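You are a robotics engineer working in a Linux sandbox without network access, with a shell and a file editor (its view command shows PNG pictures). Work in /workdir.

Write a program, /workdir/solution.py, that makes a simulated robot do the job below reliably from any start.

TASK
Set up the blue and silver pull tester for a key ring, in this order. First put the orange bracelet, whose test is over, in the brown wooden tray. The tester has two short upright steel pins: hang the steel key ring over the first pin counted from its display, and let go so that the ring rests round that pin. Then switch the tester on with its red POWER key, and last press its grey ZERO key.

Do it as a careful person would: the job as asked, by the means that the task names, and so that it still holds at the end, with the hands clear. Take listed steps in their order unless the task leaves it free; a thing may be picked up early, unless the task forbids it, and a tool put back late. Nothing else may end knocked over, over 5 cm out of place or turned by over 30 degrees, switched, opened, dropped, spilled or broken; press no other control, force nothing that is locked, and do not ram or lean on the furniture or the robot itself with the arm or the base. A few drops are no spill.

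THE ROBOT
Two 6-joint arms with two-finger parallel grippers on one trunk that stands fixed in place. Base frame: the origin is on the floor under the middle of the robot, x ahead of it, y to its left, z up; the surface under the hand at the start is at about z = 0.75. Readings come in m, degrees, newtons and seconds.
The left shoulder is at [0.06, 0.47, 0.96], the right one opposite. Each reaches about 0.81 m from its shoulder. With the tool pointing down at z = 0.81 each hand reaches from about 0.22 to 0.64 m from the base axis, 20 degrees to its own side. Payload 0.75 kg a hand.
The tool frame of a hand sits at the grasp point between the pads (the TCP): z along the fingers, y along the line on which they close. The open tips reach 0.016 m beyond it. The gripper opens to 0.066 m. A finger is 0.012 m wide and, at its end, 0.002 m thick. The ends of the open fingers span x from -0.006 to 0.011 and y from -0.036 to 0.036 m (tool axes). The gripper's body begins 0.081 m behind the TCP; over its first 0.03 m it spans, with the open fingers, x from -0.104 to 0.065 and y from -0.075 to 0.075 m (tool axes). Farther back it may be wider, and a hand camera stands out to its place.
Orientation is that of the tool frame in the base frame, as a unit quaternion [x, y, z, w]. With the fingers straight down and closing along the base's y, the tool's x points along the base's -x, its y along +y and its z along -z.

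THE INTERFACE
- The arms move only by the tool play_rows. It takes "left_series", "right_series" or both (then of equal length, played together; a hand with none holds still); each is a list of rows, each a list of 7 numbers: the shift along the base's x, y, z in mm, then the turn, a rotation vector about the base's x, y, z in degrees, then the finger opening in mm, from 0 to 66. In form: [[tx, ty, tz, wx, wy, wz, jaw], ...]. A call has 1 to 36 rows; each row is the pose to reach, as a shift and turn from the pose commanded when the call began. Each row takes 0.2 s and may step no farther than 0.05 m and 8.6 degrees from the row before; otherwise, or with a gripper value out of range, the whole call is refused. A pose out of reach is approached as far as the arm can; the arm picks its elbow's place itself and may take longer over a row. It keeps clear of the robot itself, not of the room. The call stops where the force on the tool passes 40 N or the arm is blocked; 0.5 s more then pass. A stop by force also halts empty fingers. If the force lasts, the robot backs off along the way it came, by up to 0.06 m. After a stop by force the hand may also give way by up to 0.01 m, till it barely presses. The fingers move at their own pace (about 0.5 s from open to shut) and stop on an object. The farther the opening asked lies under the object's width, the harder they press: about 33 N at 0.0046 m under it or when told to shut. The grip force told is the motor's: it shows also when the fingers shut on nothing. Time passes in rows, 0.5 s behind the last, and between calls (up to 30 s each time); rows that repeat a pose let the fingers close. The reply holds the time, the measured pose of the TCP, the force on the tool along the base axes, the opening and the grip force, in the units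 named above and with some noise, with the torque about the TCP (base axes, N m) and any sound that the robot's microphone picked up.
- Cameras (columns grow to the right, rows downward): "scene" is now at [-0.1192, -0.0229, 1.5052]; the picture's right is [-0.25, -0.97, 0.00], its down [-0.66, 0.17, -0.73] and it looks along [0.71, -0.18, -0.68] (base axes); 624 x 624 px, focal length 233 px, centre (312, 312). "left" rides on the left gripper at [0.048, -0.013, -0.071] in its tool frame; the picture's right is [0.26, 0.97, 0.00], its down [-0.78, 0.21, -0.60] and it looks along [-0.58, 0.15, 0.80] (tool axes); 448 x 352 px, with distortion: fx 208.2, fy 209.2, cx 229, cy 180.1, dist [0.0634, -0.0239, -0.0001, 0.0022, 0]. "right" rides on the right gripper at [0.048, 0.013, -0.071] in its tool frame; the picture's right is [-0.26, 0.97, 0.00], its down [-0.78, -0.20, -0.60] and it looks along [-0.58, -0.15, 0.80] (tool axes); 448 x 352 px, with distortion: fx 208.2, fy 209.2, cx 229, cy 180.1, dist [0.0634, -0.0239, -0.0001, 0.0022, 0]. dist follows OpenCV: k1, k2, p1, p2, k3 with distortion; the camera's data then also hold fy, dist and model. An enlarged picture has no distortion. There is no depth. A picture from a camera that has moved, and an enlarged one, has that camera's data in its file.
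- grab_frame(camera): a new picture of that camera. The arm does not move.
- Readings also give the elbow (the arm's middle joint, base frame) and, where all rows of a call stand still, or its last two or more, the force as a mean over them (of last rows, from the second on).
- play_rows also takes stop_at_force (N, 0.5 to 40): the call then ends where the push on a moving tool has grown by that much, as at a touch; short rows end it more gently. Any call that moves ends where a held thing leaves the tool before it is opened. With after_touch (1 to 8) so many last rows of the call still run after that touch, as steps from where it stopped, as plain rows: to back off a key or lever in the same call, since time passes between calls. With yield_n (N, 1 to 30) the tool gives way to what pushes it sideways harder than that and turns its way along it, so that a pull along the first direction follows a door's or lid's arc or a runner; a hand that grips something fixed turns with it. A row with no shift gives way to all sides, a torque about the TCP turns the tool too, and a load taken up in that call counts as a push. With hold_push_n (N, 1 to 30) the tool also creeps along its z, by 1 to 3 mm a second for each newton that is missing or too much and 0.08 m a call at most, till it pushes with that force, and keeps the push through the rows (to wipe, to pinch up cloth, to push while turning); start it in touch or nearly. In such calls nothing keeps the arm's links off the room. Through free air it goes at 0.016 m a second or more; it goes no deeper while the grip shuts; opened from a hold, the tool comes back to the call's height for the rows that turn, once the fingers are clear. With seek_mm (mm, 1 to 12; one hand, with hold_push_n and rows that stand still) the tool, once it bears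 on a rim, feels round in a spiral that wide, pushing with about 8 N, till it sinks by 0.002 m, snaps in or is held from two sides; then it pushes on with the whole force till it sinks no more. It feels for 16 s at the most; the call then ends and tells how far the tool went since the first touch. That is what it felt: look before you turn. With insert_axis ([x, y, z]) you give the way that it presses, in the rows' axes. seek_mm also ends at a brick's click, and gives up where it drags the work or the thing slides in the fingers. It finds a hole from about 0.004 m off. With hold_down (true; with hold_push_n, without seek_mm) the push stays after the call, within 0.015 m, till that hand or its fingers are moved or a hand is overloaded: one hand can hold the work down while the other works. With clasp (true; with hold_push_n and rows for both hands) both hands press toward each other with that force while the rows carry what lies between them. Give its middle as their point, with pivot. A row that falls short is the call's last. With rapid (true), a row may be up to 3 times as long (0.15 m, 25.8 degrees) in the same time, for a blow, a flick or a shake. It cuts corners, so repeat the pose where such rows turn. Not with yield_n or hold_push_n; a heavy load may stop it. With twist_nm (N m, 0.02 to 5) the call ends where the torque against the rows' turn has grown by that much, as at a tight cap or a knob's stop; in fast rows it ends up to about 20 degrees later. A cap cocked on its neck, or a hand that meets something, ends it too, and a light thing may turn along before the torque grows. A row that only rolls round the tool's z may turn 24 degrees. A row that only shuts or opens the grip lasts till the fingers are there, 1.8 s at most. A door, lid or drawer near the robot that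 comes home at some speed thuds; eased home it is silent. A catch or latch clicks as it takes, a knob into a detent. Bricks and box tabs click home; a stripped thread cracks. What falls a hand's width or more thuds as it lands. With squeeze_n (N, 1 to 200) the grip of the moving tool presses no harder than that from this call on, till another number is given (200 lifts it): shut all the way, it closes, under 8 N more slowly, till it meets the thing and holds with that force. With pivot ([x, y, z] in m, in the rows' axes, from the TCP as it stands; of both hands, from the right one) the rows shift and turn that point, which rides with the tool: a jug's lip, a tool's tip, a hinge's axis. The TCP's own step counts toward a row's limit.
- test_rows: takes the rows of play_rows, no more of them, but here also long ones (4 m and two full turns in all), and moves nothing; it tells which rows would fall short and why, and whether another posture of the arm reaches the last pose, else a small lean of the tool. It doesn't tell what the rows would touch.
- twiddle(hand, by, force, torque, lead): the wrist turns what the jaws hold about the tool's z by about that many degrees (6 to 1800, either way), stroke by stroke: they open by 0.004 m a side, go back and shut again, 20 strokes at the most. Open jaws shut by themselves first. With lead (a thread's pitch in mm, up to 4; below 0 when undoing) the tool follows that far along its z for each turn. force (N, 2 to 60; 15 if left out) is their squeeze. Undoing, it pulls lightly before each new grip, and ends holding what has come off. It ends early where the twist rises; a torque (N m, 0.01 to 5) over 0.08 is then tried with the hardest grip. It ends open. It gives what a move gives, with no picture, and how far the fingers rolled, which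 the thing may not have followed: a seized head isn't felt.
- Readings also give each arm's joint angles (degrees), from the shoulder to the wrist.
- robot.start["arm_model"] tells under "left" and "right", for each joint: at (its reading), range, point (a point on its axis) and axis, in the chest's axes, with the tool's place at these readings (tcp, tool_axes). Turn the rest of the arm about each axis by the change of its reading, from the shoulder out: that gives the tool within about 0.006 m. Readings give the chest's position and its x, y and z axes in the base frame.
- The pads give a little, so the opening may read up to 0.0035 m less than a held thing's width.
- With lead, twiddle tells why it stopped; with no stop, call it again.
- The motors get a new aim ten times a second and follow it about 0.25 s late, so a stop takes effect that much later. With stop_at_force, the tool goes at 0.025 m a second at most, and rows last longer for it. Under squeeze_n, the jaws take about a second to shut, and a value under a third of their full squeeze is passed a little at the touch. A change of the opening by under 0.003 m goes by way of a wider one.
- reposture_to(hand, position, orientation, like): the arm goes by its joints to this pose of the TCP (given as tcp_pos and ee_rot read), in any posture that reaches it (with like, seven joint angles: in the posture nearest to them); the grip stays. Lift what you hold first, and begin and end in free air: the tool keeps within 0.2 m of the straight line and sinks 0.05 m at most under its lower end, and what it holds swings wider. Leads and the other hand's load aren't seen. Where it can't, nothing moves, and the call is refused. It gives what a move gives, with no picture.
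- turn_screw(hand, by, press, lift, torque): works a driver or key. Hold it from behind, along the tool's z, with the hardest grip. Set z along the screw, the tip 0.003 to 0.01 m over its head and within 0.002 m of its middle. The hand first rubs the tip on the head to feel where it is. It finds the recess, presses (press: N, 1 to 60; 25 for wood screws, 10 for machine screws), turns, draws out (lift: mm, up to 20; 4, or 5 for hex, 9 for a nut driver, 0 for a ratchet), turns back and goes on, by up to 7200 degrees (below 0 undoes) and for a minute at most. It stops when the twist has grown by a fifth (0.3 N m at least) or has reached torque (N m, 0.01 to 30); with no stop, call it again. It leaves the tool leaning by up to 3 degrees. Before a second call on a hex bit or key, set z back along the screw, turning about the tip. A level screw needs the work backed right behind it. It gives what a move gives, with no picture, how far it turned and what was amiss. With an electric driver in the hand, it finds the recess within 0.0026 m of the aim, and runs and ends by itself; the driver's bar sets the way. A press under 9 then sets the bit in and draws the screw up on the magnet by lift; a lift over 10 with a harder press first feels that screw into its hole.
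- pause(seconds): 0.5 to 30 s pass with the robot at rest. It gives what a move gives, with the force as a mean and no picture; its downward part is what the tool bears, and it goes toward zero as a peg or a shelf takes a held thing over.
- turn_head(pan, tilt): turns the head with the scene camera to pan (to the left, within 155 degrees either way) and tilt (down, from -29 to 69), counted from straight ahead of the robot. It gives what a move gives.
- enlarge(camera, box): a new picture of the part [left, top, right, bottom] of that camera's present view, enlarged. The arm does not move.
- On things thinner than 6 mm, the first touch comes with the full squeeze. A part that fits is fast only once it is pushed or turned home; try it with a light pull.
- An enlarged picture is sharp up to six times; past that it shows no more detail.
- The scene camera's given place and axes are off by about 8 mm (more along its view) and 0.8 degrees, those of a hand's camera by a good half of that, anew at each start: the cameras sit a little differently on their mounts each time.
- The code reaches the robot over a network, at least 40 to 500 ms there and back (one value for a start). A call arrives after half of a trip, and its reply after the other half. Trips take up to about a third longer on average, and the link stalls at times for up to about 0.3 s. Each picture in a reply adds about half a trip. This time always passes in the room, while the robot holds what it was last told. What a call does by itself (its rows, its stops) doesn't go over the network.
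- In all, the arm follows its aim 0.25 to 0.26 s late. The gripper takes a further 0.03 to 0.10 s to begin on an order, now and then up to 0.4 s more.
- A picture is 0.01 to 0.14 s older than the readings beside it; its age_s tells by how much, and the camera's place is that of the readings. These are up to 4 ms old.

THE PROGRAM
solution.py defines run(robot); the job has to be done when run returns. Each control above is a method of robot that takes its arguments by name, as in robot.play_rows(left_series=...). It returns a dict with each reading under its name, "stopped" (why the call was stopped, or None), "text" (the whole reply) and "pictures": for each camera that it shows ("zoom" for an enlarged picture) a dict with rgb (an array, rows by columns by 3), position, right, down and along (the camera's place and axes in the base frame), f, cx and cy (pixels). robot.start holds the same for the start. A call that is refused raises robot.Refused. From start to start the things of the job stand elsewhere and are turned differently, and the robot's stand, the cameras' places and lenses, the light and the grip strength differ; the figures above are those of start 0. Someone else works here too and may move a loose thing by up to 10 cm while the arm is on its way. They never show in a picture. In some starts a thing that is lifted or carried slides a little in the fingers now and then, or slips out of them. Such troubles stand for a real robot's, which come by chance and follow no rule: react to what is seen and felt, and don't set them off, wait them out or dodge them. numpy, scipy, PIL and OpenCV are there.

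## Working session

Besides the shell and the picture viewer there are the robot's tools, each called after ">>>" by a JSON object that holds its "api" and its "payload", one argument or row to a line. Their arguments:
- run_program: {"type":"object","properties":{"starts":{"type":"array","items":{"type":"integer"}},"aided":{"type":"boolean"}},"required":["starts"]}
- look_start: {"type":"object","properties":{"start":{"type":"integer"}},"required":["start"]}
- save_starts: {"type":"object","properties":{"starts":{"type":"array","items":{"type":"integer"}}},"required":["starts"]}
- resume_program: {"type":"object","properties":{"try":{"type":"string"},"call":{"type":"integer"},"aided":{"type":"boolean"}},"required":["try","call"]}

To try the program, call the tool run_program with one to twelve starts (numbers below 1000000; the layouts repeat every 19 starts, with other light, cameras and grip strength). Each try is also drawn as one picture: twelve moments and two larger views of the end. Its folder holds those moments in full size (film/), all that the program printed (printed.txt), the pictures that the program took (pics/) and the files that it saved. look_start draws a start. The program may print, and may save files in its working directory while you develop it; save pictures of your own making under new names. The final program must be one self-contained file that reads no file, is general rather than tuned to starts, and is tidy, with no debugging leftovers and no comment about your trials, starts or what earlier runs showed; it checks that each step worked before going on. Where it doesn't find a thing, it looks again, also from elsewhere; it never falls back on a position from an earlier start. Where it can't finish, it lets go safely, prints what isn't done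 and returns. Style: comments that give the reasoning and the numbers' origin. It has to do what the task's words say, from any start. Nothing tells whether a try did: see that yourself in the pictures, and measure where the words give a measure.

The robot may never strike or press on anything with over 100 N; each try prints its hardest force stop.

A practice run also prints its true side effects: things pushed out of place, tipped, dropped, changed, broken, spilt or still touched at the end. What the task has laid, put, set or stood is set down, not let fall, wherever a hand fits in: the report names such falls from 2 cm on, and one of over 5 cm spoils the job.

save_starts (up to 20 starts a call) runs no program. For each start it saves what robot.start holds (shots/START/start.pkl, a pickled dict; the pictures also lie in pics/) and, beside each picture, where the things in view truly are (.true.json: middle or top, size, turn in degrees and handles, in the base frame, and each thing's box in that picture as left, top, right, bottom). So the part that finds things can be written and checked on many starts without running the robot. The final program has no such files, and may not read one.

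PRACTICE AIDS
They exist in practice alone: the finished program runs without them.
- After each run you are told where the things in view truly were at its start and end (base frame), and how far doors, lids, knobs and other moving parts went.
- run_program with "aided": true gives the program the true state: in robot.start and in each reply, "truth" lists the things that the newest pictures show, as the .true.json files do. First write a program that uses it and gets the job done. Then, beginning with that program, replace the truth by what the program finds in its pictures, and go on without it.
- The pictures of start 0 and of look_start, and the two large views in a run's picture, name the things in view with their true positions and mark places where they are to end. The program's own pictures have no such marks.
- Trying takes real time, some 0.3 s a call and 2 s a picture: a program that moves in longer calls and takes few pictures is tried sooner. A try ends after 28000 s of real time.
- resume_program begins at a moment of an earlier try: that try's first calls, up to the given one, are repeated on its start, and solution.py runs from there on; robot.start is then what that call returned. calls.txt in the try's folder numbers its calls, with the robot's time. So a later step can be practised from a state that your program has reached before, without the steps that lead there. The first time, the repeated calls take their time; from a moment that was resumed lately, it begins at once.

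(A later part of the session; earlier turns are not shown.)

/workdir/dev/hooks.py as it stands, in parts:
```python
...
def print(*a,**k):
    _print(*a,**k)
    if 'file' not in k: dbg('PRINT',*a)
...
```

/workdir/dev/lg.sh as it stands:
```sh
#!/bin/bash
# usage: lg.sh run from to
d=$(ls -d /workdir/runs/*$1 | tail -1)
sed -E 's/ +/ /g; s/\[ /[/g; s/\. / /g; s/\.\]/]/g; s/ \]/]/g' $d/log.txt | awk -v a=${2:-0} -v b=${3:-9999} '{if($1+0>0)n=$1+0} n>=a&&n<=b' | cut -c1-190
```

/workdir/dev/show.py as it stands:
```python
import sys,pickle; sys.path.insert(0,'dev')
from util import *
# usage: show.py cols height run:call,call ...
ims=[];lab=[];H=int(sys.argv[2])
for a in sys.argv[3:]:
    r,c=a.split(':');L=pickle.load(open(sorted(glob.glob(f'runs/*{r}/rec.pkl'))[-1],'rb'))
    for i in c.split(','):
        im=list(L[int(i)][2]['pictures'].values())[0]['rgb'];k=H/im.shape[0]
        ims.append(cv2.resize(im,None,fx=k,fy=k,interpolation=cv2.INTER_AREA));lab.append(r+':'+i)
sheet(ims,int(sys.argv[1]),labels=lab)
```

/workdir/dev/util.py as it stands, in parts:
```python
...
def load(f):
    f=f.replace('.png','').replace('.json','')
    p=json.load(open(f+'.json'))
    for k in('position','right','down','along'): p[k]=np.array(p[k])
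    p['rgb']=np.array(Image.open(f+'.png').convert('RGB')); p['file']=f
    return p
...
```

>>> {"api": "run_program", "payload": {
  "starts": [17,3,5,7],
  "aided": true
}}

```text
start 17: the program ran to its end; ended at 344 s after 207 calls; force stops 2, the hardest at 40 N; side effects: none; picture: runs/012_start17/film.png
truly, at the start (base frame, m): orange bracelet middle [0.352, -0.083, 0.759], turned -144.0 degrees; wooden tray top [0.715, -0.28, 0.754], turned -90.0 degrees; large key ring middle [0.222, 0.029, 0.752], turned -35.0 degrees; tester pins top [0.525, 0.08, 0.768], turned -90.0 degrees; tester power key middle [0.501, 0.202, 0.798], slid to -0.0 (shut 0.0, open 0.002); tester zero key middle [0.501, 0.17, 0.798], slid to -0.0 (shut 0.0, open 0.002); tester slide middle [0.525, -0.003, 0.789], slid to -0.0 (shut 0.0, open 0.045); counter clear key middle [0.506, -0.164, 0.787], slid to -0.0 (shut 0.0, open 0.002); counter add key middle [0.506, -0.196, 0.787], slid to -0.0 (shut 0.0, open 0.002); fuser plunger middle [0.6, 0.33, 0.886], slid to -0.0 (shut 0.0, open 0.022); tally counter middle [0.52, -0.18, 0.767], turned -90.0 degrees; blue zip pull middle [0.485, 0.388, 0.754], turned -85.0 degrees
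truly, at the end (base frame, m): orange bracelet middle [0.742, -0.253, 0.764], turned 166.0 degrees; wooden tray top [0.715, -0.28, 0.754], turned -90.0 degrees; large key ring middle [0.526, 0.093, 0.77], turned 47.0 degrees; tester pins top [0.525, 0.08, 0.768], turned -90.0 degrees; tester power key middle [0.501, 0.202, 0.798], slid to -0.0 (shut 0.0, open 0.002); tester zero key middle [0.501, 0.17, 0.798], slid to -0.0 (shut 0.0, open 0.002); order card middle [0.31, 0.7, 0.75], turned -86.0 degrees; rubber stamp middle [0.5, 0.64, 0.789], turned -80.0 degrees; fuser power key middle [0.57, 0.475, 0.792], slid to -0.0 (shut 0.0, open 0.002); length of olive paracord middle [0.478, -0.643, 0.752]; length of olive paracord middle [0.466, -0.663, 0.752]; blue zip pull middle [0.485, 0.388, 0.754], turned -85.0 degrees; ink pad middle [0.43, 0.78, 0.757], turned -90.0 degrees; lighter button middle [0.348, -0.786, 0.755], slid to -0.0 (shut 0.0, open 0.004); yellow lighter middle [0.313, -0.795, 0.756], turned -177.0 degrees; fuser plunger middle [0.6, 0.33, 0.886], slid to -0.0 (shut 0.0, open 0.022)
truly, parts that move: tester power key slides from 0 (shut) to 2 (open) mm: -0 at the start, -0 to 1.5 on the way, -0 at the end; tester zero key slides from 0 (shut) to 2 (open) mm: -0 at the start, -0 to 1.5 on the way, -0 at the end; tester slide slides from 0 (shut) to 45 (open) mm: -0 at the start, -0 to -0 on the way, -0 at the end; counter clear key slides from 0 (shut) to 2 (open) mm: -0 at the start, -0 to -0 on the way, -0 at the end; counter add key slides from 0 (shut) to 2 (open) mm: -0 at the start, -0 to -0 on the way, -0 at the end; fuser plunger slides from 0 (shut) to 22 (open) mm: -0 at the start, -0 to -0 on the way, -0 at the end; fuser power key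 slides from 0 (shut) to 2 (open) mm: -0 at the start, -0 to -0 on the way, -0 at the end; jig slider slides from 0 (shut) to 80 (open) mm: 0 at the start, 0 to 0 on the way, 0 at the end
Trouble: stopped in row 2 (right hand): the force on the tool passed its limit at 40 N (the readings are from after the stop); the commanded pose is now the measured one
Trouble: stopped in row 3 (right hand): the force on the tool passed its limit at 40 N (the readings are from after the stop); the commanded pose is now the measured one
All four steps are done.

start 3: the program ran to its end; ended at 275 s after 237 calls; force stops 0; side effects: none; picture: runs/012_start3/film.png
truly, at the start (base frame, m): orange bracelet middle [0.32, -0.182, 0.759], turned -26.0 degrees; wooden tray top [0.715, -0.28, 0.754], turned -90.0 degrees; large key ring middle [0.234, 0.084, 0.752], turned -8.0 degrees; tester pins top [0.525, 0.08, 0.768], turned -90.0 degrees; tester power key middle [0.501, 0.202, 0.798], slid to -0.0 (shut 0.0, open 0.002); tester zero key middle [0.501, 0.17, 0.798], slid to -0.0 (shut 0.0, open 0.002); counter clear key middle [0.506, -0.164, 0.787], slid to -0.0 (shut 0.0, open 0.002); counter add key middle [0.506, -0.196, 0.787], slid to -0.0 (shut 0.0, open 0.002); tester slide middle [0.525, -0.003, 0.789], slid to -0.0 (shut 0.0, open 0.045); tally counter middle [0.52, -0.18, 0.767], turned -90.0 degrees; black buckle middle [0.528, -0.316, 0.754], turned -20.0 degrees; fuser plunger middle [0.6, 0.33, 0.886], slid to -0.0 (shut 0.0, open 0.022); jig slider middle [0.685, 0.0, 0.783], slid to 0.0 (shut 0.0, open 0.08); blue zip pull middle [0.485, 0.388, 0.754], turned -85.0 degrees; tan zip pull middle [0.64, -0.287, 0.759], turned -96.0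 degrees
truly, at the end (base frame, m): orange bracelet middle [0.746, -0.252, 0.764], turned -90.0 degrees; wooden tray top [0.719, -0.278, 0.754], turned -90.0 degrees; large key ring middle [0.245, 0.082, 0.752], turned -6.0 degrees; tester pins top [0.525, 0.08, 0.768], turned -90.0 degrees; tester power key middle [0.501, 0.202, 0.798], slid to -0.0 (shut 0.0, open 0.002); tester zero key middle [0.501, 0.17, 0.798], slid to -0.0 (shut 0.0, open 0.002); order card middle [0.31, 0.7, 0.75], turned -86.0 degrees; rubber stamp middle [0.5, 0.64, 0.789], turned -80.0 degrees; fuser power key middle [0.57, 0.475, 0.792], slid to -0.0 (shut 0.0, open 0.002); length of olive paracord middle [0.478, -0.643, 0.752]; length of olive paracord middle [0.466, -0.663, 0.752]; blue zip pull middle [0.485, 0.388, 0.754], turned -85.0 degrees; ink pad middle [0.43, 0.78, 0.757], turned -90.0 degrees; lighter button middle [0.348, -0.786, 0.755], slid to -0.0 (shut 0.0, open 0.004); yellow lighter middle [0.313, -0.795, 0.756], turned -177.0 degrees; length of olive paracord middle [0.529, -0.605, 0.752]
truly, parts that move: tester power key slides from 0 (shut) to 2 (open) mm: -0 at the start, -0 to -0 on the way, -0 at the end; tester zero key slides from 0 (shut) to 2 (open) mm: -0 at the start, -0 to -0 on the way, -0 at the end; counter clear key slides from 0 (shut) to 2 (open) mm: -0 at the start, -0 to -0 on the way, -0 at the end; counter add key slides from 0 (shut) to 2 (open) mm: -0 at the start, -0 to -0 on the way, -0 at the end; tester slide slides from 0 (shut) to 45 (open) mm: -0 at the start, -0 to -0 on the way, -0 at the end; fuser plunger slides from 0 (shut) to 22 (open) mm: -0 at the start, -0 to -0 on the way, -0 at the end; jig slider slides from 0 (shut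) to 80 (open) mm: 0 at the start, 0 to 0 on the way, 0 at the end; fuser power key slides from 0 (shut) to 2 (open) mm: -0 at the start, -0 to -0 on the way, -0 at the end
Trouble: the fingers do not get down beside the ring
Trouble: the fingers missed the ring
Trouble: the fingers missed the ring
Trouble: the ring is no longer where it was
Trouble: the ring is no longer where it was
Trouble: the ring is no longer where it was
Not done: hang the ring over the first pin; switch the tester on; press ZERO

start 5: the program ran to its end; ended at 265 s after 209 calls; force stops 0; side effects: none; picture: runs/012_start5/film.png
truly, at the start (base frame, m): orange bracelet middle [0.253, -0.06, 0.759], turned 58.0 degrees; wooden tray top [0.715, -0.28, 0.754], turned -90.0 degrees; large key ring middle [0.359, 0.139, 0.752], turned 175.0 degrees; tester pins top [0.525, 0.08, 0.768], turned -90.0 degrees; tester power key middle [0.501, 0.202, 0.798], slid to -0.0 (shut 0.0, open 0.002); tester zero key middle [0.501, 0.17, 0.798], slid to -0.0 (shut 0.0, open 0.002); fuser plunger middle [0.6, 0.33, 0.886], slid to -0.0 (shut 0.0, open 0.022); counter clear key middle [0.506, -0.164, 0.787], slid to -0.0 (shut 0.0, open 0.002); counter add key middle [0.506, -0.196, 0.787], slid to -0.0 (shut 0.0, open 0.002); blue zip pull middle [0.485, 0.388, 0.754], turned -85.0 degrees; tester slide middle [0.525, -0.003, 0.789], slid to -0.0 (shut 0.0, open 0.045); tally counter middle [0.52, -0.18, 0.767], turned -90.0 degrees; cord end fuser middle [0.6, 0.4, 0.813], turned -90.0 degrees; fuser power key middle [0.57, 0.475, 0.792], slid to -0.0 (shut 0.0, open 0.002); black buckle middle [0.528, -0.316, 0.754], turned -20.0 degrees; bracelet jig middle [0.685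, 0.02, 0.784], turned -90.0 degrees
truly, at the end (base frame, m): orange bracelet middle [0.756, -0.239, 0.764], turned -26.0 degrees; wooden tray top [0.716, -0.28, 0.754], turned -90.0 degrees; large key ring middle [0.359, 0.139, 0.752], turned 175.0 degrees; tester pins top [0.525, 0.08, 0.768], turned -90.0 degrees; tester power key middle [0.501, 0.202, 0.798], slid to -0.0 (shut 0.0, open 0.002); tester zero key middle [0.501, 0.17, 0.798], slid to -0.0 (shut 0.0, open 0.002); order card middle [0.31, 0.7, 0.75], turned -86.0 degrees; rubber stamp middle [0.5, 0.64, 0.789], turned -80.0 degrees; ink pad middle [0.43, 0.78, 0.757], turned -90.0 degrees; length of olive paracord middle [0.478, -0.643, 0.752]; fuser power key middle [0.57, 0.475, 0.792], slid to -0.0 (shut 0.0, open 0.002); length of olive paracord middle [0.466, -0.663, 0.752]; blue zip pull middle [0.485, 0.388, 0.754], turned -85.0 degrees; lighter button middle [0.348, -0.786, 0.755], slid to -0.0 (shut 0.0, open 0.004); yellow lighter middle [0.313, -0.795, 0.756], turned -177.0 degrees; length of olive paracord middle [0.53, -0.604, 0.752]
truly, parts that move: tester power key slides from 0 (shut) to 2 (open) mm: -0 at the start, -0 to -0 on the way, -0 at the end; tester zero key slides from 0 (shut) to 2 (open) mm: -0 at the start, -0 to -0 on the way, -0 at the end; fuser plunger slides from 0 (shut) to 22 (open) mm: -0 at the start, -0 to -0 on the way, -0 at the end; counter clear key slides from 0 (shut) to 2 (open) mm: -0 at the start, -0 to -0 on the way, -0 at the end; counter add key slides from 0 (shut) to 2 (open) mm: -0 at the start, -0 to -0 on the way, -0 at the end; tester slide slides from 0 (shut) to 45 (open) mm: -0 at the start, -0 to -0 on the way, -0 at the end; fuser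 power key slides from 0 (shut) to 2 (open) mm: -0 at the start, -0 to -0 on the way, -0 at the end; jig slider slides from 0 (shut) to 80 (open) mm: 0 at the start, 0 to 0 on the way, 0 at the end
Trouble: the ring is no longer where it was
Trouble: the ring is no longer where it was
Trouble: the ring is no longer where it was
Trouble: the ring is no longer where it was
Trouble: the ring is no longer where it was
Trouble: the ring is no longer where it was
Not done: hang the ring over the first pin; switch the tester on; press ZERO

start 7: the program ran to its end; ended at 251 s after 197 calls; force stops 0; side effects: none; picture: runs/012_start7/film.png
truly, at the start (base frame, m): orange bracelet middle [0.339, -0.03, 0.759], turned -120.0 degrees; wooden tray top [0.665, -0.28, 0.754], turned -90.0 degrees; large key ring middle [0.277, 0.223, 0.752], turned -4.0 degrees; tester pins top [0.475, 0.08, 0.768], turned -90.0 degrees; tester power key middle [0.451, 0.202, 0.798], slid to -0.0 (shut 0.0, open 0.002); tester zero key middle [0.451, 0.17, 0.798], slid to -0.0 (shut 0.0, open 0.002); counter clear key middle [0.456, -0.164, 0.787], slid to -0.0 (shut 0.0, open 0.002); fuser plunger middle [0.55, 0.33, 0.886], slid to -0.0 (shut 0.0, open 0.022); tester slide middle [0.475, -0.003, 0.789], slid to -0.0 (shut 0.0, open 0.045); counter add key middle [0.456, -0.196, 0.787], slid to -0.0 (shut 0.0, open 0.002); tally counter middle [0.47, -0.18, 0.767], turned -90.0 degrees; blue zip pull middle [0.435, 0.388, 0.754], turned -85.0 degrees; cord end fuser middle [0.55, 0.4, 0.813], turned -90.0 degrees; fuser power key middle [0.52, 0.475, 0.792], slid to -0.0 (shut 0.0, open 0.002); black buckle middle [0.478, -0.316, 0.754], turned -20.0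 degrees; black buckle tongue middle [0.472, -0.332, 0.754], turned -20.0 degrees
truly, at the end (base frame, m): orange bracelet middle [0.696, -0.244, 0.764], turned -165.0 degrees; wooden tray top [0.663, -0.277, 0.754], turned -90.0 degrees; large key ring middle [0.291, 0.225, 0.752], turned -2.0 degrees; tester pins top [0.475, 0.08, 0.768], turned -90.0 degrees; tester power key middle [0.451, 0.202, 0.798], slid to -0.0 (shut 0.0, open 0.002); tester zero key middle [0.451, 0.17, 0.798], slid to -0.0 (shut 0.0, open 0.002); rubber stamp middle [0.45, 0.64, 0.789], turned -80.0 degrees; order card middle [0.26, 0.7, 0.75], turned -86.0 degrees; fuser power key middle [0.52, 0.475, 0.792], slid to -0.0 (shut 0.0, open 0.002); length of olive paracord middle [0.428, -0.643, 0.752]; length of olive paracord middle [0.416, -0.663, 0.752]; blue zip pull middle [0.435, 0.388, 0.754], turned -85.0 degrees; ink pad middle [0.38, 0.78, 0.757], turned -90.0 degrees; fuser plunger middle [0.55, 0.33, 0.886], slid to -0.0 (shut 0.0, open 0.022); length of olive paracord middle [0.479, -0.605, 0.752]; red bead middle [0.632, 0.719, 0.897], turned -90.0 degrees
truly, parts that move: tester power key slides from 0 (shut) to 2 (open) mm: -0 at the start, -0 to -0 on the way, -0 at the end; tester zero key slides from 0 (shut) to 2 (open) mm: -0 at the start, -0 to -0 on the way, -0 at the end; counter clear key slides from 0 (shut) to 2 (open) mm: -0 at the start, -0 to -0 on the way, -0 at the end; fuser plunger slides from 0 (shut) to 22 (open) mm: -0 at the start, -0 to -0 on the way, -0 at the end; tester slide slides from 0 (shut) to 45 (open) mm: -0 at the start, -0 to -0 on the way, -0 at the end; counter add key slides from 0 (shut) to 2 (open) mm: -0 at the start, -0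 to -0 on the way, -0 at the end; fuser power key slides from 0 (shut) to 2 (open) mm: -0 at the start, -0 to -0 on the way, -0 at the end; jig slider slides from 0 (shut) to 80 (open) mm: 0 at the start, 0 to 0 on the way, 0 at the end
Trouble: stopped in row 3 (left hand): the held thing left the tool; the commanded pose is now the measured one
Trouble: the ring is no longer where it was
Trouble: the ring is no longer where it was
Trouble: the ring is no longer where it was
Trouble: the ring is no longer where it was
Trouble: the ring is no longer where it was
Not done: hang the ring over the first pin; switch the tester on; press ZERO
```

```bash
cd /workdir && for s in 3 5 7 17; do echo == $s; dev/lg.sh 012_start$s | grep -E "find (ring|brace)|touch_down|grip|STOP|PRINT|locate|manages True" | grep -v "find ring 0.[12].* 18\]" | cut -c1-125 | head -$([ $s = 5 ] && echo 22 || echo 42); done
```

```text
== 3
8 find bracelet 0.08 [581.5 -412 4] err [266.2 -226.6] rel [-128.9 -128.9]
11 find bracelet 0.81 [313.3 -186.7 0] err [-1.9 -1.2] rel [-136.7 -186.7]
12 find bracelet 0.88 [313.3 -185.3 0] err [-1.9 0.2] rel [0 1.4]
16 locate True [-0.1 -0.4 -0.2 0.6 1.2 0.7] [-0.2 0.4 0.2] [-0 0 -0]
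17 manages True 85 [281 -175.7 33]
21 find bracelet 0.82 [316.2 -183.8 0] err [0.9 1.6] rel [2.8 1.4]
31 touch_down 6.7 [282.6 -173.1 9.6]
32 grip (0,) w 7.2 [282.1 -173.3 9.3] Fz 0.0 obj [-20.1 -28.7 3.7] tilt 7
53 touch_down 6.8 [730.5 -216.7 14]
54 grip (28,) w 27.6 [729.9 -216.8 13.7] Fz 1.0 obj [-9.9 -38.4 0.3] tilt 0
62 find bracelet 0.92 [741.7 -254.5 4] err [0.3 -0] rel [26.9 26.9]
62 find bracelet 0.92 [724.7 -248.9 18] err [-16.7 5.6] rel [9.9 32.6]
65 find ring 0.31 [522.6 85 18] err [293.9 4.6] rel [2.8 53.2]
66 find ring 0.31 [522.6 85 18] err [293.9 4.6] rel [2.8 53.2]
67 find ring 0.76 [228 81 0] err [-0.7 0.6] rel [-222 81]
68 find ring 0.84 [229 80.5 0] err [0.3 0.1] rel [1 -0.5]
72 locate True [0.1 -0.3 -0 1.8 0.1 -0.5] [-2.9 2.5 0.1] [-0.1 0 -0]
80 manages True -10 [230.5 80.2 16.6]
84 find ring 0.61 [226 83 0] err [-2.7 2.6] rel [-3 2.5]
90 touch_down 17.0 [227.1 84.5 18.1]
PRINT Trouble: the fingers do not get down beside the ring
95 find ring 0.32 [500.2 -59.2 18] err [271.5 -139.6] rel [-19.6 -91]
96 find ring 0.31 [500.2 -59.2 18] err [271.5 -139.6] rel [-19.6 -91]
97 find ring 0.76 [228 81 0] err [-0.7 0.6] rel [-222 81]
98 find ring 0.84 [229 80.5 0] err [0.3 0.1] rel [1 -0.5]
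101 manages True -85 [229.1 79 16.6]
105 find ring 0.95 [227.5 84.5 0] err [-1.2 4.1] rel [-1.5 4]
115 touch_down 3.9 [229.2 81 5.2]
116 find ring 0.59 [226.6 87 3.9] err [-2 6.6] rel [-2.5 4.5]
128 touch_down 0.1 [226.2 84.8 4.9]
129 find ring 0.57 [226.5 86.8 3.5] err [-2.1 6.5] rel [0.5 0.5]
130 grip (0,) w 0.0 [226.9 83.5 6.3] Fz 4.1 obj [4.8 6.3 -4.3] tilt 0
131 grip (48,) w 48.1 [226.9 83.6 6.3] Fz -0.5 obj [4.8 6.3 -4.3] tilt 0
PRINT Trouble: the fingers missed the ring
137 find ring 0.35 [498.8 -58.5 18] err [265.1 -137.9] rel [-21 -90.3]
138 find ring 0.36 [498.8 -58.5 18] err [265.1 -137.9] rel [-21 -90.3]
139 find ring 0.92 [231 81 0] err [-2.7 1.6] rel [-219 81]
140 find ring 0.95 [231.5 81 0] err [-2.2 1.6] rel [0.5 0]
143 manages True -85 [231.6 79.5 16.6]
147 find ring 0.94 [232 83.5 0] err [-1.7 4.1] rel [0.5 2.5]
157 touch_down 3.2 [232 82.8 4.4]
158 find ring 0.66 [231.4 85.3 3.1] err [-2.3 5.9] rel [-0.5 1]
== 5
8 find bracelet 0.09 [596.9 -424.7 4] err [332.8 -351.2] rel [-128.9 -128.9]
11 find bracelet 0.83 [263.3 -73.3 0] err [-0.8 0.2] rel [-186.7 -73.3]
12 find bracelet 0.87 [263.3 -74.8 0] err [-0.8 -1.2] rel [0 -1.4]
16 locate True [-0.7 -0 -0 -1.4 1.2 -1.7] [7.8 -2.9 0.1] [-0 0.1 0.1]
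19 manages True 130 [233.8 -90.9 33]
23 find bracelet 0.79 [264.8 -69.1 0] err [0.6 4.5] rel [1.4 5.7]
34 touch_down 3.5 [236 -84.5 6.8]
35 grip (0,) w 9.5 [236.1 -85.1 7.6] Fz 4.0 obj [-7.2 -28 4.4] tilt 3
60 touch_down 6.7 [747.2 -230.2 13.8]
61 grip (28,) w 28.2 [746 -230 12.2] Fz 3.1 obj [7.3 -33 1.8] tilt 0
69 find bracelet 0.90 [766.2 -254.6 4] err [-0.3 -0.5] rel [39.7 41.1]
69 find bracelet 0.90 [749.2 -249 18] err [-17.3 5.2] rel [22.7 46.8]
72 find ring 0.36 [516.1 -53.2 18] err [145.4 -178.3] rel [-20.3 -73.5]
73 find ring 0.36 [516.1 -53.2 18] err [145.4 -178.3] rel [-20.3 -73.5]
74 find ring 0.83 [370.5 124.5 0] err [-0.3 -0.6] rel [-79.5 124.5]
75 find ring 0.95 [370 125 0] err [-0.8 -0.1] rel [-0.5 0.5]
79 locate True [-0.4 0.3 -0.9 2.6 1.7 1.6] [17.4 -8.9 0.3] [0.1 0.2 0]
80 manages True -70 [370.7 123 16.6]
84 find ring 0.83 [371.5 123 0] err [0.7 -2.1] rel [1.5 -2]
92 touch_down 0.6 [372.7 121.5 2.5]
93 find ring 0.36 [370.4 122.9 0.7] err [-0.3 -2.2] rel [-1.5 -0.5]
PRINT Trouble: the ring is no longer where it was
== 7
8 find bracelet 0.12 [528.3 -416.7 4] err [196.1 -382] rel [-128.9 -128.9]
11 find bracelet 0.86 [330 -33.3 0] err [-2.2 1.4] rel [-120 -33.3]
12 find bracelet 0.88 [331.4 -33.3 0] err [-0.8 1.4] rel [1.4 0]
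16 locate True [1.2 -0 0 -3.5 -2.1 0] [-11.2 0.7 -0.2] [-0 -0.2 -0]
17 manages True 85 [299 -24.8 33]
21 find bracelet 0.82 [332.8 -34.8 0] err [0.6 -0.1] rel [1.4 -1.4]
32 touch_down 3.6 [300.5 -26.8 6]
33 grip (0,) w 7.3 [294.4 -25.1 5.7] Fz 4.4 obj [-4.2 -32.2 6.3] tilt 5
54 touch_down 0.5 [674.8 -220.6 7.3]
55 grip (28,) w 28.5 [675.9 -223.3 7.3] Fz 4.0 obj [-4.3 -30.1 6.7] tilt 0
63 find bracelet 0.90 [689 -250.9 4] err [1.1 -0.1] rel [34 34]
63 find bracelet 0.89 [673.5 -245.2 18] err [-14.4 5.6] rel [18.4 39.7]
66 find ring 0.30 [448.3 -42.9 18] err [176.6 -261.5] rel [-20.3 -72.1]
67 find ring 0.30 [447.6 -42.9 18] err [175.9 -261.5] rel [-21 -72.1]
68 find ring 0.88 [271.5 219 0] err [-0.2 0.3] rel [-178.5 219]
69 find ring 0.94 [271 218.5 0] err [-0.7 -0.2] rel [-0.5 -0.5]
73 locate True [-0.2 -0.4 -0.1 3 0.5 1.3] [-1.2 1.4 0.2] [-0.1 0 0]
74 manages True -85 [271.1 217 16.6]
78 find ring 0.94 [273 218 0] err [1.3 -0.7] rel [2 -0.5]
85 touch_down 1.9 [272.2 218.3 3]
86 find ring 0.63 [272.5 218.3 1.7] err [0.8 -0.3] rel [0.5 -1.5]
87 grip (0,) w 27.6 [272 219.1 4.2] Fz 0.7 obj [-0.5 0.8 -2.2] tilt 3
 STOPPED 88 stopped in row 3 (left hand): the held thing left the tool; the commanded pose is now the measured one
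PRINT Trouble: stopped in row 3 (left hand): the held thing left the tool; the commanded pose is now the measured one
95 find ring 0.88 [285 220.5 0] err [-0.7 -0.1] rel [-165 220.5]
96 find ring 0.95 [285 220.5 0] err [-0.7 -0.1] rel [0 0]
97 manages True -70 [285.5 219.1 16.6]
101 find ring 0.88 [286.5 220 0] err [0.8 -0.6] rel [1.5 -0.5]
108 touch_down 1.6 [286.7 219.4 3.5]
109 find ring 0.32 [285.7 219.3 2.2] err [-0 -1.2] rel [-0.5 -1.5]
PRINT Trouble: the ring is no longer where it was
114 find ring 0.34 [471.4 85.9 18] err [185.7 -134.6] rel [2.8 56.7]
115 find ring 0.33 [471.4 85.9 18] err [185.7 -134.6] rel [2.8 56.7]
116 find ring 0.88 [285 222 0] err [-0.7 1.4] rel [-165 222]
117 find ring 0.95 [284.5 222.5 0] err [-1.2 1.9] rel [-0.5 0.5]
118 manages True -70 [285 221.1 16.6]
122 find ring 0.89 [286.5 220 0] err [0.8 -0.6] rel [2 -2.5]
129 touch_down 1.8 [286.9 218.6 3.1]
130 find ring 0.37 [285.4 219.1 1.8] err [-0.3 -1.5] rel [-1 -1]
PRINT Trouble: the ring is no longer where it was
135 find ring 0.30 [488.9 125.1 18] err [203.2 -95.4] rel [20.3 95.9]
136 find ring 0.31 [488.9 125.1 18] err [203.2 -95.4] rel [20.3 95.9]
== 17
8 find bracelet 0.06 [594.5 -407.8 4] err [238.9 -328.3] rel [-123.2 -128.9]
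11 find bracelet 0.84 [356.7 -80 0] err [1.1 -0.6] rel [-93.3 -80]
12 find bracelet 0.88 [355.2 -78.6 0] err [-0.4 0.8] rel [-1.4 1.4]
16 locate True [0.2 -0.1 -0.3 1.9 -2.5 -1.6] [-0.4 -2.1 -0.2] [0.1 -0 0.1]
17 manages True 85 [323 -69.1 33]
21 find bracelet 0.81 [356.7 -81.4 0] err [1.1 -2] rel [1.4 -2.8]
32 touch_down 3.4 [325.1 -72.2 6.5]
33 grip (0,) w 7.5 [322.2 -71.2 6.2] Fz 3.1 obj [-5.7 -32 4.8] tilt 3
 STOPPED 42 stopped in row 2 (right hand): the force on the tool passed its limit at 40 N (the readings are from after the st
PRINT Trouble: stopped in row 2 (right hand): the force on the tool passed its limit at 40 N (the readings are from after the
58 touch_down 5.3 [325.9 -75.7 7.3]
59 grip (24.8,) w 24.7 [324.2 -76.7 6.5] Fz 1.9 obj [-3 -34.7 2.5] tilt 0
65 find bracelet 0.06 [591.7 -402.1 4] err [235.1 -317.7] rel [-126.1 -123.2]
68 find bracelet 0.87 [356.7 -83.3 0] err [0.1 1.1] rel [-93.3 -83.3]
69 find bracelet 0.88 [356.7 -83.3 0] err [0.1 1.1] rel [0 0]
70 manages True 85 [324.4 -73.8 33]
74 find bracelet 0.84 [356.7 -86.2 0] err [0.1 -1.7] rel [0 -2.8]
84 touch_down 3.5 [323.2 -76.8 6.1]
85 grip (0,) w 7.1 [323.1 -75.5 7] Fz 4.1 obj [-5.4 -32 4] tilt 3
105 touch_down 4.8 [735.3 -214.4 12]
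106 grip (28,) w 28.4 [735.3 -215 11.8] Fz 3.3 obj [-10.3 -36.8 2.2] tilt 0
 STOPPED 108 stopped in row 3 (right hand): the force on the tool passed its limit at 40 N (the readings are from after the s
PRINT Trouble: stopped in row 3 (right hand): the force on the tool passed its limit at 40 N (the readings are from after the
114 find bracelet 0.91 [747.4 -252.8 4] err [2.6 -1.4] rel [28.3 26.9]
114 find bracelet 0.90 [731.8 -248.6 18] err [-13 2.9] rel [12.8 31.2]
119 find ring 0.57 [225 33 0] err [-1.2 -0.2] rel [-225 33]
120 find ring 0.59 [225 33 0] err [-1.2 -0.2] rel [0 0]
124 locate True [0.4 0 -0.3 -4.1 0.2 1.1] [1.1 -8.2 0.1] [0.2 -0.1 0.1]
136 manages True -160 [223.5 32.4 16.6]
140 find ring 0.99 [231.5 26.5 0] err [5.3 -6.7] rel [6.5 -6.5]
148 touch_down 3.7 [230.7 26.3 5.4]
149 find ring 0.94 [233.2 27.4 4] err [7 -5.8] rel [1 0.5]
150 grip (0,) w 27.9 [231.6 25.8 5.6] Fz 4.4 obj [3.9 -8.2 -3.6] tilt 3
155 find ring 0.50 [423.4 101.2 37.8] err [2.8 -2.1] rel [1.5 0]
157 locate True [0.7 0.2 -0.4 -4.1 0 1.4] [-0.7 -5.7 -0.6] [-0.1 -0.1 0.1]
159 find ring 0.50 [526.4 98.3 56.9] err [-4.1 1.6] rel [-2.5 0.5]
171 touch_down 1.8 [529.4 96.4 21.1]
172 grip (41,) w 40.6 [527.9 96.2 21] Fz 7.2 obj [1.3 2.3 -1] tilt 0
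179 find ring 0.63 [529.2 95.5 18] err [-1.3 -0.1] rel [0 58.1]
184 locate True [0.7 0.2 -0.5 -4.1 0.2 1.4] [1 -4.8 0.7] [-0 0.2 -0]
185 grip (0,) w 0.0 [494.3 216.4 104.6] Fz 1.7 
198 locate True [0.7 0.2 -0.5 -4 0.3 1.3] [1.3 -4.7 0.7] [-0 0.3 -0.1]
```

```bash
cd /workdir && dev/lg.sh 012_start3 73 91; dev/lg.sh 012_start3 110 131; dev/lg.sh 012_start7 82 89; python3 dev/show.py 4 330 012_start3:116,129 012_start5:93 012_start7:86,109 012_start17:149,155,159; python3 - <<'E'
import pickle
L=pickle.load(open('runs/012_start17/rec.pkl','rb'))
for i in (40,41,42,43,93,94,95,96,106,107,108): 
    o=L[i][2]; print(i,L[i][0],o.get('right_force'),o.get('right_joint angles'))
E
```

```text
73 manages False -70 [229.5 79.1 16.6]
74 manages False -55 [229.9 79.3 16.6]
75 manages False -85 [229.1 79 16.6]
76 manages False -40 [230.2 79.5 16.6]
77 manages False -100 [228.7 79 16.6]
78 manages False -25 [230.4 79.9 16.6]
79 manages False -115 [228.4 79.1 16.6]
80 manages True -10 [230.5 80.2 16.6]
81 move l [210.8 83.7 120] err [4 2.7 1.4] [1.7 -1.2 -0.2] Fz -1.4 w 48.0 q [73 17 102 -14 58 69] 
82 move l [210.8 83.7 51] err [-0.8 -0.4 2.8] [0.1 -0.3 0.5] Fz 6.4 w 48.0 q [73 24 107 -15 46 73] obj [18.8 -0.1 -51.8] tilt 0
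83 move l [210.8 83.7 51] err [-2.6 -1.1 -1.6] [-0.2 0.2 -0] Fz 6.4 w 48.0 q [73 24 107 -14 45 72] obj [20.4 1.8 -47.4] tilt 0
84 find ring 0.61 [226 83 0] err [-2.7 2.6] rel [-3 2.5]
85 move l [227.5 82.7 16.6] err [-0.6 0.2 3.3] [0.2 0.7 -0.1] Fz 6.1 w 48.0 q [72 28 108 -22 39 78] obj [2.2 -2.2 -17.9] tilt 0
86 move l [227.5 82.7 14.9] err [-0.2 0.7 4.1] [0.2 0.7 -0.2] Fz 6.5 w 48.0 q [72 28 108 -23 38 78] obj [1.8 -2.8 -17] tilt 0
87 push 5.0 [227.3 83.7 18.8] Fz 5.4 obj [1.9 -3.1 -16.8] tilt 0
88 push 5.0 [227.2 83.9 18.6] Fz 5.5 obj [2 -3.2 -16.6] tilt 0
89 push 5.0 [226.9 84 18.3] Fz 6.4 obj [2.3 -3.3 -16.3] tilt 0
90 push -3.2 [227.1 84.5 18.1] Fz 0.7 obj [2.2 -3.9 -16.1] tilt 0
90 touch_down 17.0 [227.1 84.5 18.1]
PRINT Trouble: the fingers do not get down beside the ring
91 move l [227.1 84.5 120] err [-0.5 2.6 -7.8] [1.3 0.4 0] Fz -10.7 w 48.0 q [72 18 104 -17 54 71] 
110 move l [227.6 83 2.8] err [1.2 -0.6 2.1] [0.2 -0.1 -0.2] Fz 6.3 w 48.0 q [64 28 114 10 25 -31] obj [2 -0.3 -2.9] tilt 0
111 push 2.0 [228.8 82 4.9] Fz 6.3 obj [1.6 -0.3 -2.9] tilt 0
112 push 2.0 [228.9 81.6 5] Fz 6.5 obj [1.2 -0.4 -3] tilt 0
113 push 2.0 [228.9 81.5 5.2] Fz 4.8 obj [1.1 -0.4 -3.2] tilt 0
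114 push 2.0 [229 81.2 5.2] Fz 5.1 obj [0.8 -0.5 -3.2] tilt 0
115 push -2.5 [229.2 81 5.2] Fz 2.3 obj [0.5 -0.6 -3.2] tilt 0
115 touch_down 3.9 [229.2 81 5.2]
116 find ring 0.59 [226.6 87 3.9] err [-2 6.6] rel [-2.5 4.5]
117 move l [229.2 81 20.2] err [-0.8 1.5 -5.7] [1 0.2 0.1] Fz -11.1 w 48.0 q [64 27 113 9 28 -30] obj [2.1 0.1 -12.5] tilt 0
118 move l [226.7 85.5 16.6] err [0.2 -1.5 0.9] [-0.2 -0 0] Fz -7.8 w 48.0 q [64 26 115 10 26 -31] obj [3.8 1.4 -15.5] tilt 0
119 move l [226.7 85.5 12.6] err [0.1 -0.7 3] [-0.5 0.1 -0.1] Fz 5.9 w 48.0 q [64 26 115 11 26 -32] obj [4.6 1.4 -13.6] tilt 0
120 push 4.2 [227 84.9 11.1] Fz 6.0 obj [4.7 1.3 -9.1] tilt 0
121 move l [226.7 85.5 8.7] err [0.2 1.4 -0.8] [0.1 -0 0] Fz 3.8 w 48.0 q [64 27 115 11 25 -31] obj [6.6 1.1 -5.9] tilt 0
122 move l [226.7 85.5 5.9] err [0.4 -2.5 0.2] [-0.4 -0.2 -0] Fz 5.0 w 48.0 q [64 27 115 11 24 -32] obj [2.7 1.2 -4.2] tilt 0
123 move l [226.7 85.5 4.2] err [0.1 -1.5 1.5] [-0.1 -0.2 -0] Fz 4.1 w 48.0 q [64 27 115 11 24 -32] obj [3.8 1.4 -3.6] tilt 0
124 push 2.0 [226.8 84.1 5.3] Fz 4.1 obj [3.9 1.5 -3.3] tilt 0
125 push 2.0 [226.7 84.2 5.3] Fz 3.5 obj [3.9 1.6 -3.3] tilt 0
126 push 2.0 [226.7 84.2 5.2] Fz 3.3 obj [4 1.6 -3.2] tilt 0
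127 push 2.0 [226.7 83.9 5.3] Fz 3.5 obj [3.7 1.7 -3.3] tilt 0
128 push -1.8 [226.2 84.8 4.9] Fz 1.7 obj [4.6 2.1 -2.9] tilt 0
128 touch_down 0.1 [226.2 84.8 4.9]
129 find ring 0.57 [226.5 86.8 3.5] err [-2.1 6.5] rel [0.5 0.5]
130 grip (0,) w 0.0 [226.9 83.5 6.3] Fz 4.1 obj [4.8 6.3 -4.3] tilt 0
131 grip (48,) w 48.1 [226.9 83.6 6.3] Fz -0.5 obj [4.8 6.3 -4.3] tilt 0
82 move l [273.1 216.5 4.8] err [0.6 -0.7 -0.2] [-0.4 0 -0] Fz 4.2 w 48.0 q [44 18 134 28 19 -71] obj [-3.1 -1.7 -2.6] tilt 0
83 move l [273.1 216.5 2.6] err [0.4 -0.3 0.6] [-0 -0.1 0.1] Fz 10.5 w 48.0 q [44 18 134 27 19 -70] obj [-2.6 -1.5 -1.2] tilt 0
84 move l [273.1 216.5 1.2] err [0.4 -0.4 2] [-0.1 -0.1 -0.1] Fz 18.0 w 48.1 q [44 19 134 28 19 -70] obj [-2.7 -1.6 -1.2] tilt 0
85 push -9.0 [272.2 218.3 3] Fz -4.7 obj [-0.4 -0.4 -1] tilt 0
85 touch_down 1.9 [272.2 218.3 3]
86 find ring 0.63 [272.5 218.3 1.7] err [0.8 -0.3] rel [0.5 -1.5]
87 grip (0,) w 27.6 [272 219.1 4.2] Fz 0.7 obj [-0.5 0.8 -2.2] tilt 3
 STOPPED 88 stopped in row 3 (left hand): the held thing left the tool; the commanded pose is now the measured one
PRINT Trouble: stopped in row 3 (left hand): the held thing left the tool; the commanded pose is now the measured one
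89 move l [272 217.1 120] err [-2.1 1.7 -8.4] [0.7 0.8 -0.4] Fz -10.5 w 0.0 q [44 1 129 12 42 -53] 
40 enlarge None None
41 play_rows [12.4, 2.6, 1.3] [17.8, 69.3, 0.0, 29.0, 11.0, 47.1, -20.2]
42 play_rows [-29.0, -8.9, 3.1] [18.2, 65.8, 0.0, 36.8, 11.2, 43.4, -20.2]
43 play_rows [10.4, 3.6, -3.9] [17.8, 65.7, 0.0, 36.9, 12.7, 42.4, -21.3]
93 play_rows [-8.7, -2.9, 3.5] [18.0, 66.3, 0.0, 33.7, 11.2, 44.5, -20.9]
94 play_rows [34.8, 11.0, -5.4] [18.0, 65.4, 0.0, 38.4, 13.0, 42.1, -21.5]
95 play_rows [-1.9, -1.2, 5.6] [18.0, 65.5, 0.0, 38.4, 13.6, 39.9, -22.2]
96 play_rows [-18.9, -4.9, 5.2] [18.0, 66.2, 0.0, 38.2, 13.5, 39.9, -22.1]
106 play_rows [8.4, 1.2, 3.3] [17.9, 69.6, 0.0, 36.2, 13.9, 39.0, -22.4]
107 play_rows [-3.6, -1.4, -8.2] [18.0, 66.5, 0.0, 35.0, 12.5, 45.4, -20.3]
108 play_rows [-0.6, -0.5, 2.1] [17.9, 64.3, 0.0, 35.3, 11.6, 44.7, -20.0]
```

View /workdir/pics/m.png

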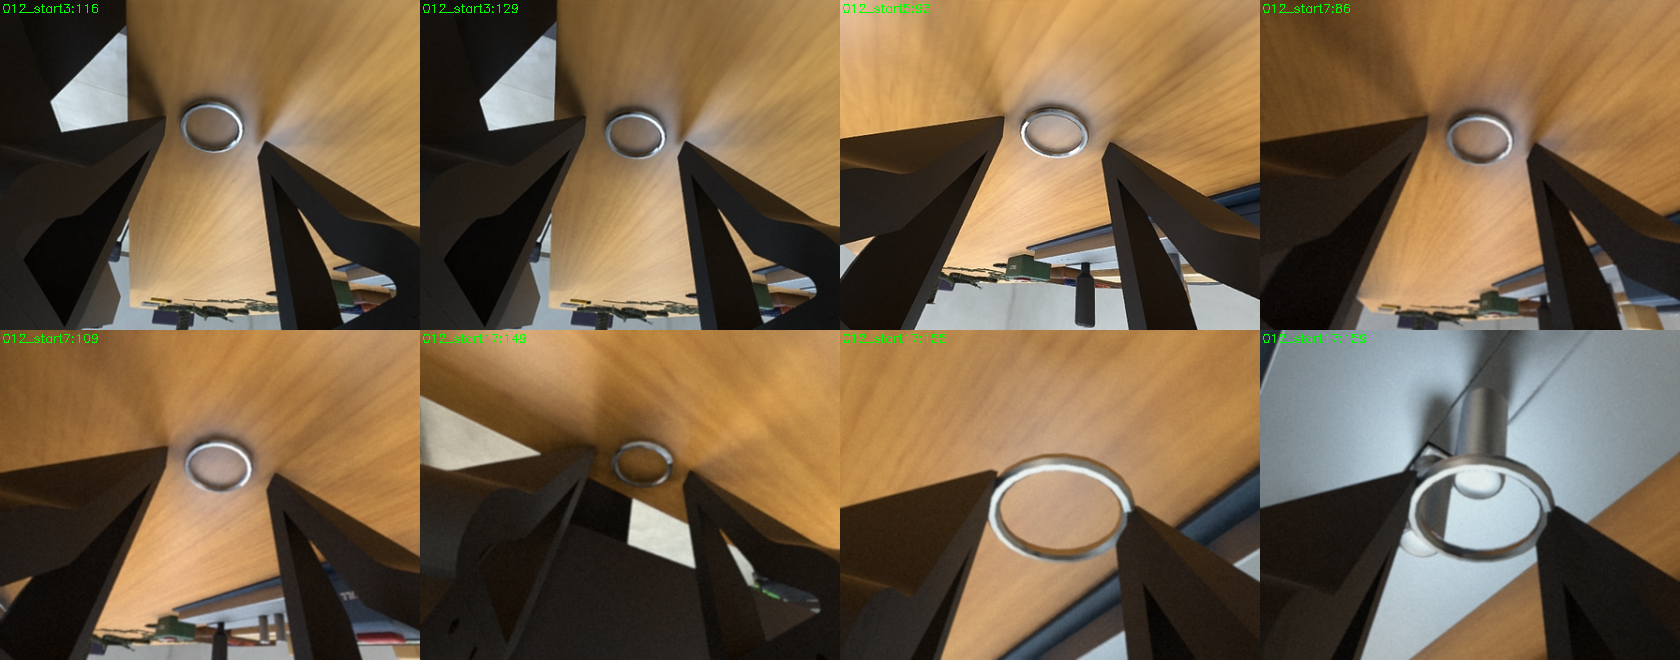

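```bash
cd /workdir && dev/lg.sh 012_start17 38 43; dev/lg.sh 012_start17 90 110; for s in 3 5 7; do dev/lg.sh 012_start$s 37 46 | grep "move r \[[67]" | head -2; done; python3 - <<'E'
import json,glob
for s in range(19):
    T={}
    for f in glob.glob(f'/workdir/shots/{s}/**/*.true.json',recursive=True):
        d=json.load(open(f))
        for t in (d if isinstance(d,list) else d.get('things',[])): T[t['name']]=t.get('centre',t.get('top'))
    print(s,[T.get(k,[0,0])[:2] for k in('tester pins','orange bracelet','large key ring')])
import pickle
L=pickle.load(open('runs/012_start3/rec.pkl','rb'))
print(L[73][2]['text'][:700]);print(L[78][2]['text'][:500])
E
```

```text
38 move r [541.3 -281.8 51.2] err [0.8 -2.8 -7] [-0.8 0.6 -0.2] Fz 5.5 w 6.5 q [10 33 104 61 34 -98] obj [-10.3 -30.4 5.8] tilt 5
39 move r [541.3 -281.8 51.2] err [-2 -0.3 -4.3] [0.1 0.3 0.2] Fz -9.0 w 6.5 q [10 32 105 63 34 -100] obj [-10.6 -31.2 6] tilt 5
41 move r [734 -214.8 55.2] err [7.4 -1.6 -5.5] [-0.9 0.2 0.4] Fz 1.3 w 6.5 q [18 69 29 11 47 -20] obj [-2.2 -39.2 24.3] tilt 8
 STOPPED 42 stopped in row 2 (right hand): the force on the tool passed its limit at 40 N (the readings are from after the stop); the commanded pose is now the measured one
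PRINT Trouble: stopped in row 2 (right hand): the force on the tool passed its limit at 40 N (the readings are from after the stop); the commanded pose is now the measured one
43 move r [734 -214.8 55.2] err [0.6 -1.8 -8.6] [-0.2 0.2 -0.1] Fz -3.9 w 6.5 q [18 66 37 13 43 -21] obj [-10.7 -37 6.4] tilt 5
90 move r [541.3 -281.8 51.2] err [3.1 -3.7 -4.8] [-0.8 0.2 0.1] Fz 5.1 w 6.5 q [10 32 104 61 34 -98] obj [-9.1 -30.6 3.6] tilt 2
91 move r [541.3 -281.8 51.2] err [0.2 0.8 -4.5] [-0.1 0.5 -0.1] Fz -10.5 w 6.5 q [10 32 104 62 34 -99] obj [-9.4 -31.5 4.2] tilt 2
93 move r [734 -214.8 55.2] err [5.2 -0.9 2.6] [-1 -0.7 0.5] Fz 3.5 w 6.5 q [18 66 34 11 44 -21] obj [-8.4 -37 7.1] tilt 4
94 move r [734 -214.8 52.9] err [-4.2 -1 -12.5] [-0.3 1.1 0] Fz -5.4 w 6.5 q [18 66 38 13 42 -21] obj [-10.3 -37.2 4.7] tilt 2
95 move r [734 -214.8 35.3] err [2.2 0.8 9.6] [0.4 -1 -0.1] Fz 5.6 w 6.5 q [18 66 38 14 40 -22] obj [-10 -36.9 5.1] tilt 4
96 push 5.0 [735.3 -214.9 37.8] Fz 5.2 obj [-10.2 -37 4.2] tilt 4
97 move r [734 -214.8 32.8] err [-1.2 -1.3 -2.4] [-0.3 0.2 -0.1] Fz 4.3 w 6.5 q [18 67 38 13 40 -22] obj [-10.5 -36.5 4.5] tilt 3
98 move r [734 -214.8 25.5] err [-0.8 0.1 -0.1] [0.1 0.3 -0.2] Fz 5.9 w 6.5 q [18 68 37 13 40 -22] obj [-11.3 -36.6 4.6] tilt 3
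99 move r [734 -214.8 20.4] err [0.1 1 0.2] [0.1 -0.1 0.3] Fz 6.9 w 6.5 q [18 68 37 14 40 -23] obj [-10.5 -37.1 4.4] tilt 3
100 move r [734 -214.8 15.6] err [1.8 0.6 3.8] [0.2 -0.7 0] Fz 4.8 w 6.5 q [18 68 37 14 39 -23] obj [-11.1 -37.3 4.6] tilt 4
101 push 4.9 [734.7 -214.8 11.8] Fz 6.3 obj [-11.2 -37.6 5.2] tilt 3
102 move r [734 -214.8 9.8] err [0.5 0.1 1.9] [-0.1 -0.1 0.1] Fz 6.3 w 6.5 q [18 69 36 14 39 -23] obj [-10.6 -37 4.4] tilt 3
103 push 2.0 [734.4 -214.8 11.6] Fz 7.8 obj [-10.5 -36.9 4.4] tilt 3
104 push 2.0 [735.4 -214.5 12] Fz 10.5 obj [-11.5 -36.6 5] tilt 3
105 push -5.2 [735.3 -214.4 12] Fz 5.0 obj [-11.4 -36.7 5] tilt 3
105 touch_down 4.8 [735.3 -214.4 12]
106 grip (28,) w 28.4 [735.3 -215 11.8] Fz 3.3 obj [-10.3 -36.8 2.2] tilt 0
107 move r [735.3 -215 70] err [-5 0.4 -25.4] [-0.5 2.3 0.3] Fz -8.2 w 28.4 q [18 67 35 12 46 -20] obj [-8.8 -38.6 -30.6] tilt 0
 STOPPED 108 stopped in row 3 (right hand): the force on the tool passed its limit at 40 N (the readings are from after the stop); the commanded pose is now the measured one
PRINT Trouble: stopped in row 3 (right hand): the force on the tool passed its limit at 40 N (the readings are from after the stop); the commanded pose is now the measured one
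109 move r [737.5 -215.2 120] err [-1.9 -0.5 -18.2] [-0.5 1.3 0.2] Fz -7.4 w 28.4 q [18 63 30 10 52 -18] 
110 move r [300 -559.8 299.9] err [-4.9 -0.5 30] [-0.1 -1.9 0.4] Fz -4.5 w 28.4 q [-21 -20 104 -2 97 -19] 
39 move r [726.4 -218.7 55.2] err [4.3 -4.6 -4.3] [-0.9 -0.4 -0.4] Fz 4.2 w 6.7 q [18 63 43 14 36 -25] obj [-12.4 -37.1 8] tilt 12
40 move r [726.4 -218.7 55.2] err [1.2 0.6 -5] [0 0.3 -0.1] Fz -5.1 w 6.7 q [18 63 43 16 36 -25] obj [-12.8 -37.4 7.8] tilt 11
43 move r [742.8 -231.3 55.2] err [3.9 -3.2 -1.2] [-1 -0.3 -0.1] Fz 2.8 w 7.0 q [18 64 39 15 38 -21] obj [7.8 -32 6] tilt 7
44 move r [742.8 -231.3 49] err [-1.7 -0.7 -9.2] [-0.2 0.6 -0.4] Fz -6.5 w 7.1 q [18 64 41 16 36 -21] obj [6.6 -32.3 5.2] tilt 6
40 move r [670.7 -223 54.8] err [-0.2 -4.2 -8.1] [-0.9 0.9 -0.2] Fz 1.9 w 6.7 q [18 54 57 17 40 -23] obj [-5.4 -34.2 9.3] tilt 5
41 move r [670.7 -223 41.7] err [-0.5 1.3 -0.5] [0.1 -0.3 0.2] Fz 5.3 w 6.7 q [18 54 59 19 37 -25] obj [-5.3 -34 9.7] tilt 5
0 [[0.475, -0.02], [0.328, -0.331], [0.367, 0.013]]
1 [[0.525, 0.08], [0.239, -0.16], [0.256, 0.122]]
2 [[0.525, 0.08], [0.262, -0.217], [0, 0]]
3 [[0.525, 0.08], [0.32, -0.182], [0.234, 0.084]]
4 [[0.475, 0.08], [0.354, -0.247], [0.242, 0.044]]
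5 [[0.525, 0.08], [0.253, -0.06], [0.359, 0.139]]
6 [[0.475, 0.03], [0.246, -0.1], [0, 0]]
7 [[0.475, 0.08], [0.339, -0.03], [0.277, 0.223]]
8 [[0.475, 0.13], [0.274, -0.168], [0.335, 0.251]]
9 [[0.525, 0.03], [0.359, -0.11], [0.296, 0.054]]
10 [[0.475, 0.08], [0.347, -0.258], [0.318, 0.188]]
11 [[0.475, 0.03], [0.23, -0.248], [0.273, 0.074]]
12 [[0.475, 0.03], [0.315, -0.125], [0.322, 0.13]]
13 [[0.525, 0.08], [0.251, -0.023], [0.363, 0.205]]
14 [[0.525, 0.08], [0.246, -0.132], [0.376, 0.163]]
15 [[0.475, 0.03], [0.315, -0.075], [0.331, 0.041]]
16 [[0.475, 0.08], [0.262, -0.222], [0.318, 0.004]]
17 [[0.525, 0.08], [0.352, -0.083], [0.222, 0.029]]
18 [[0.525, 0.08], [0.265, -0.087], [0.384, 0.132]]
left hand would fall short: row 20, 21, 22, 23, 24 (row 20: the arm would meet the robot's body; short by 0.017 m and 2.0 degrees; another posture of the arm reaches the last pose)
left hand would fall short: row 21, 22, 23 (row 21: the arm would meet the robot's body; short by 0.014 m and 2.0 degrees; another posture of the arm reaches the last pose)
```

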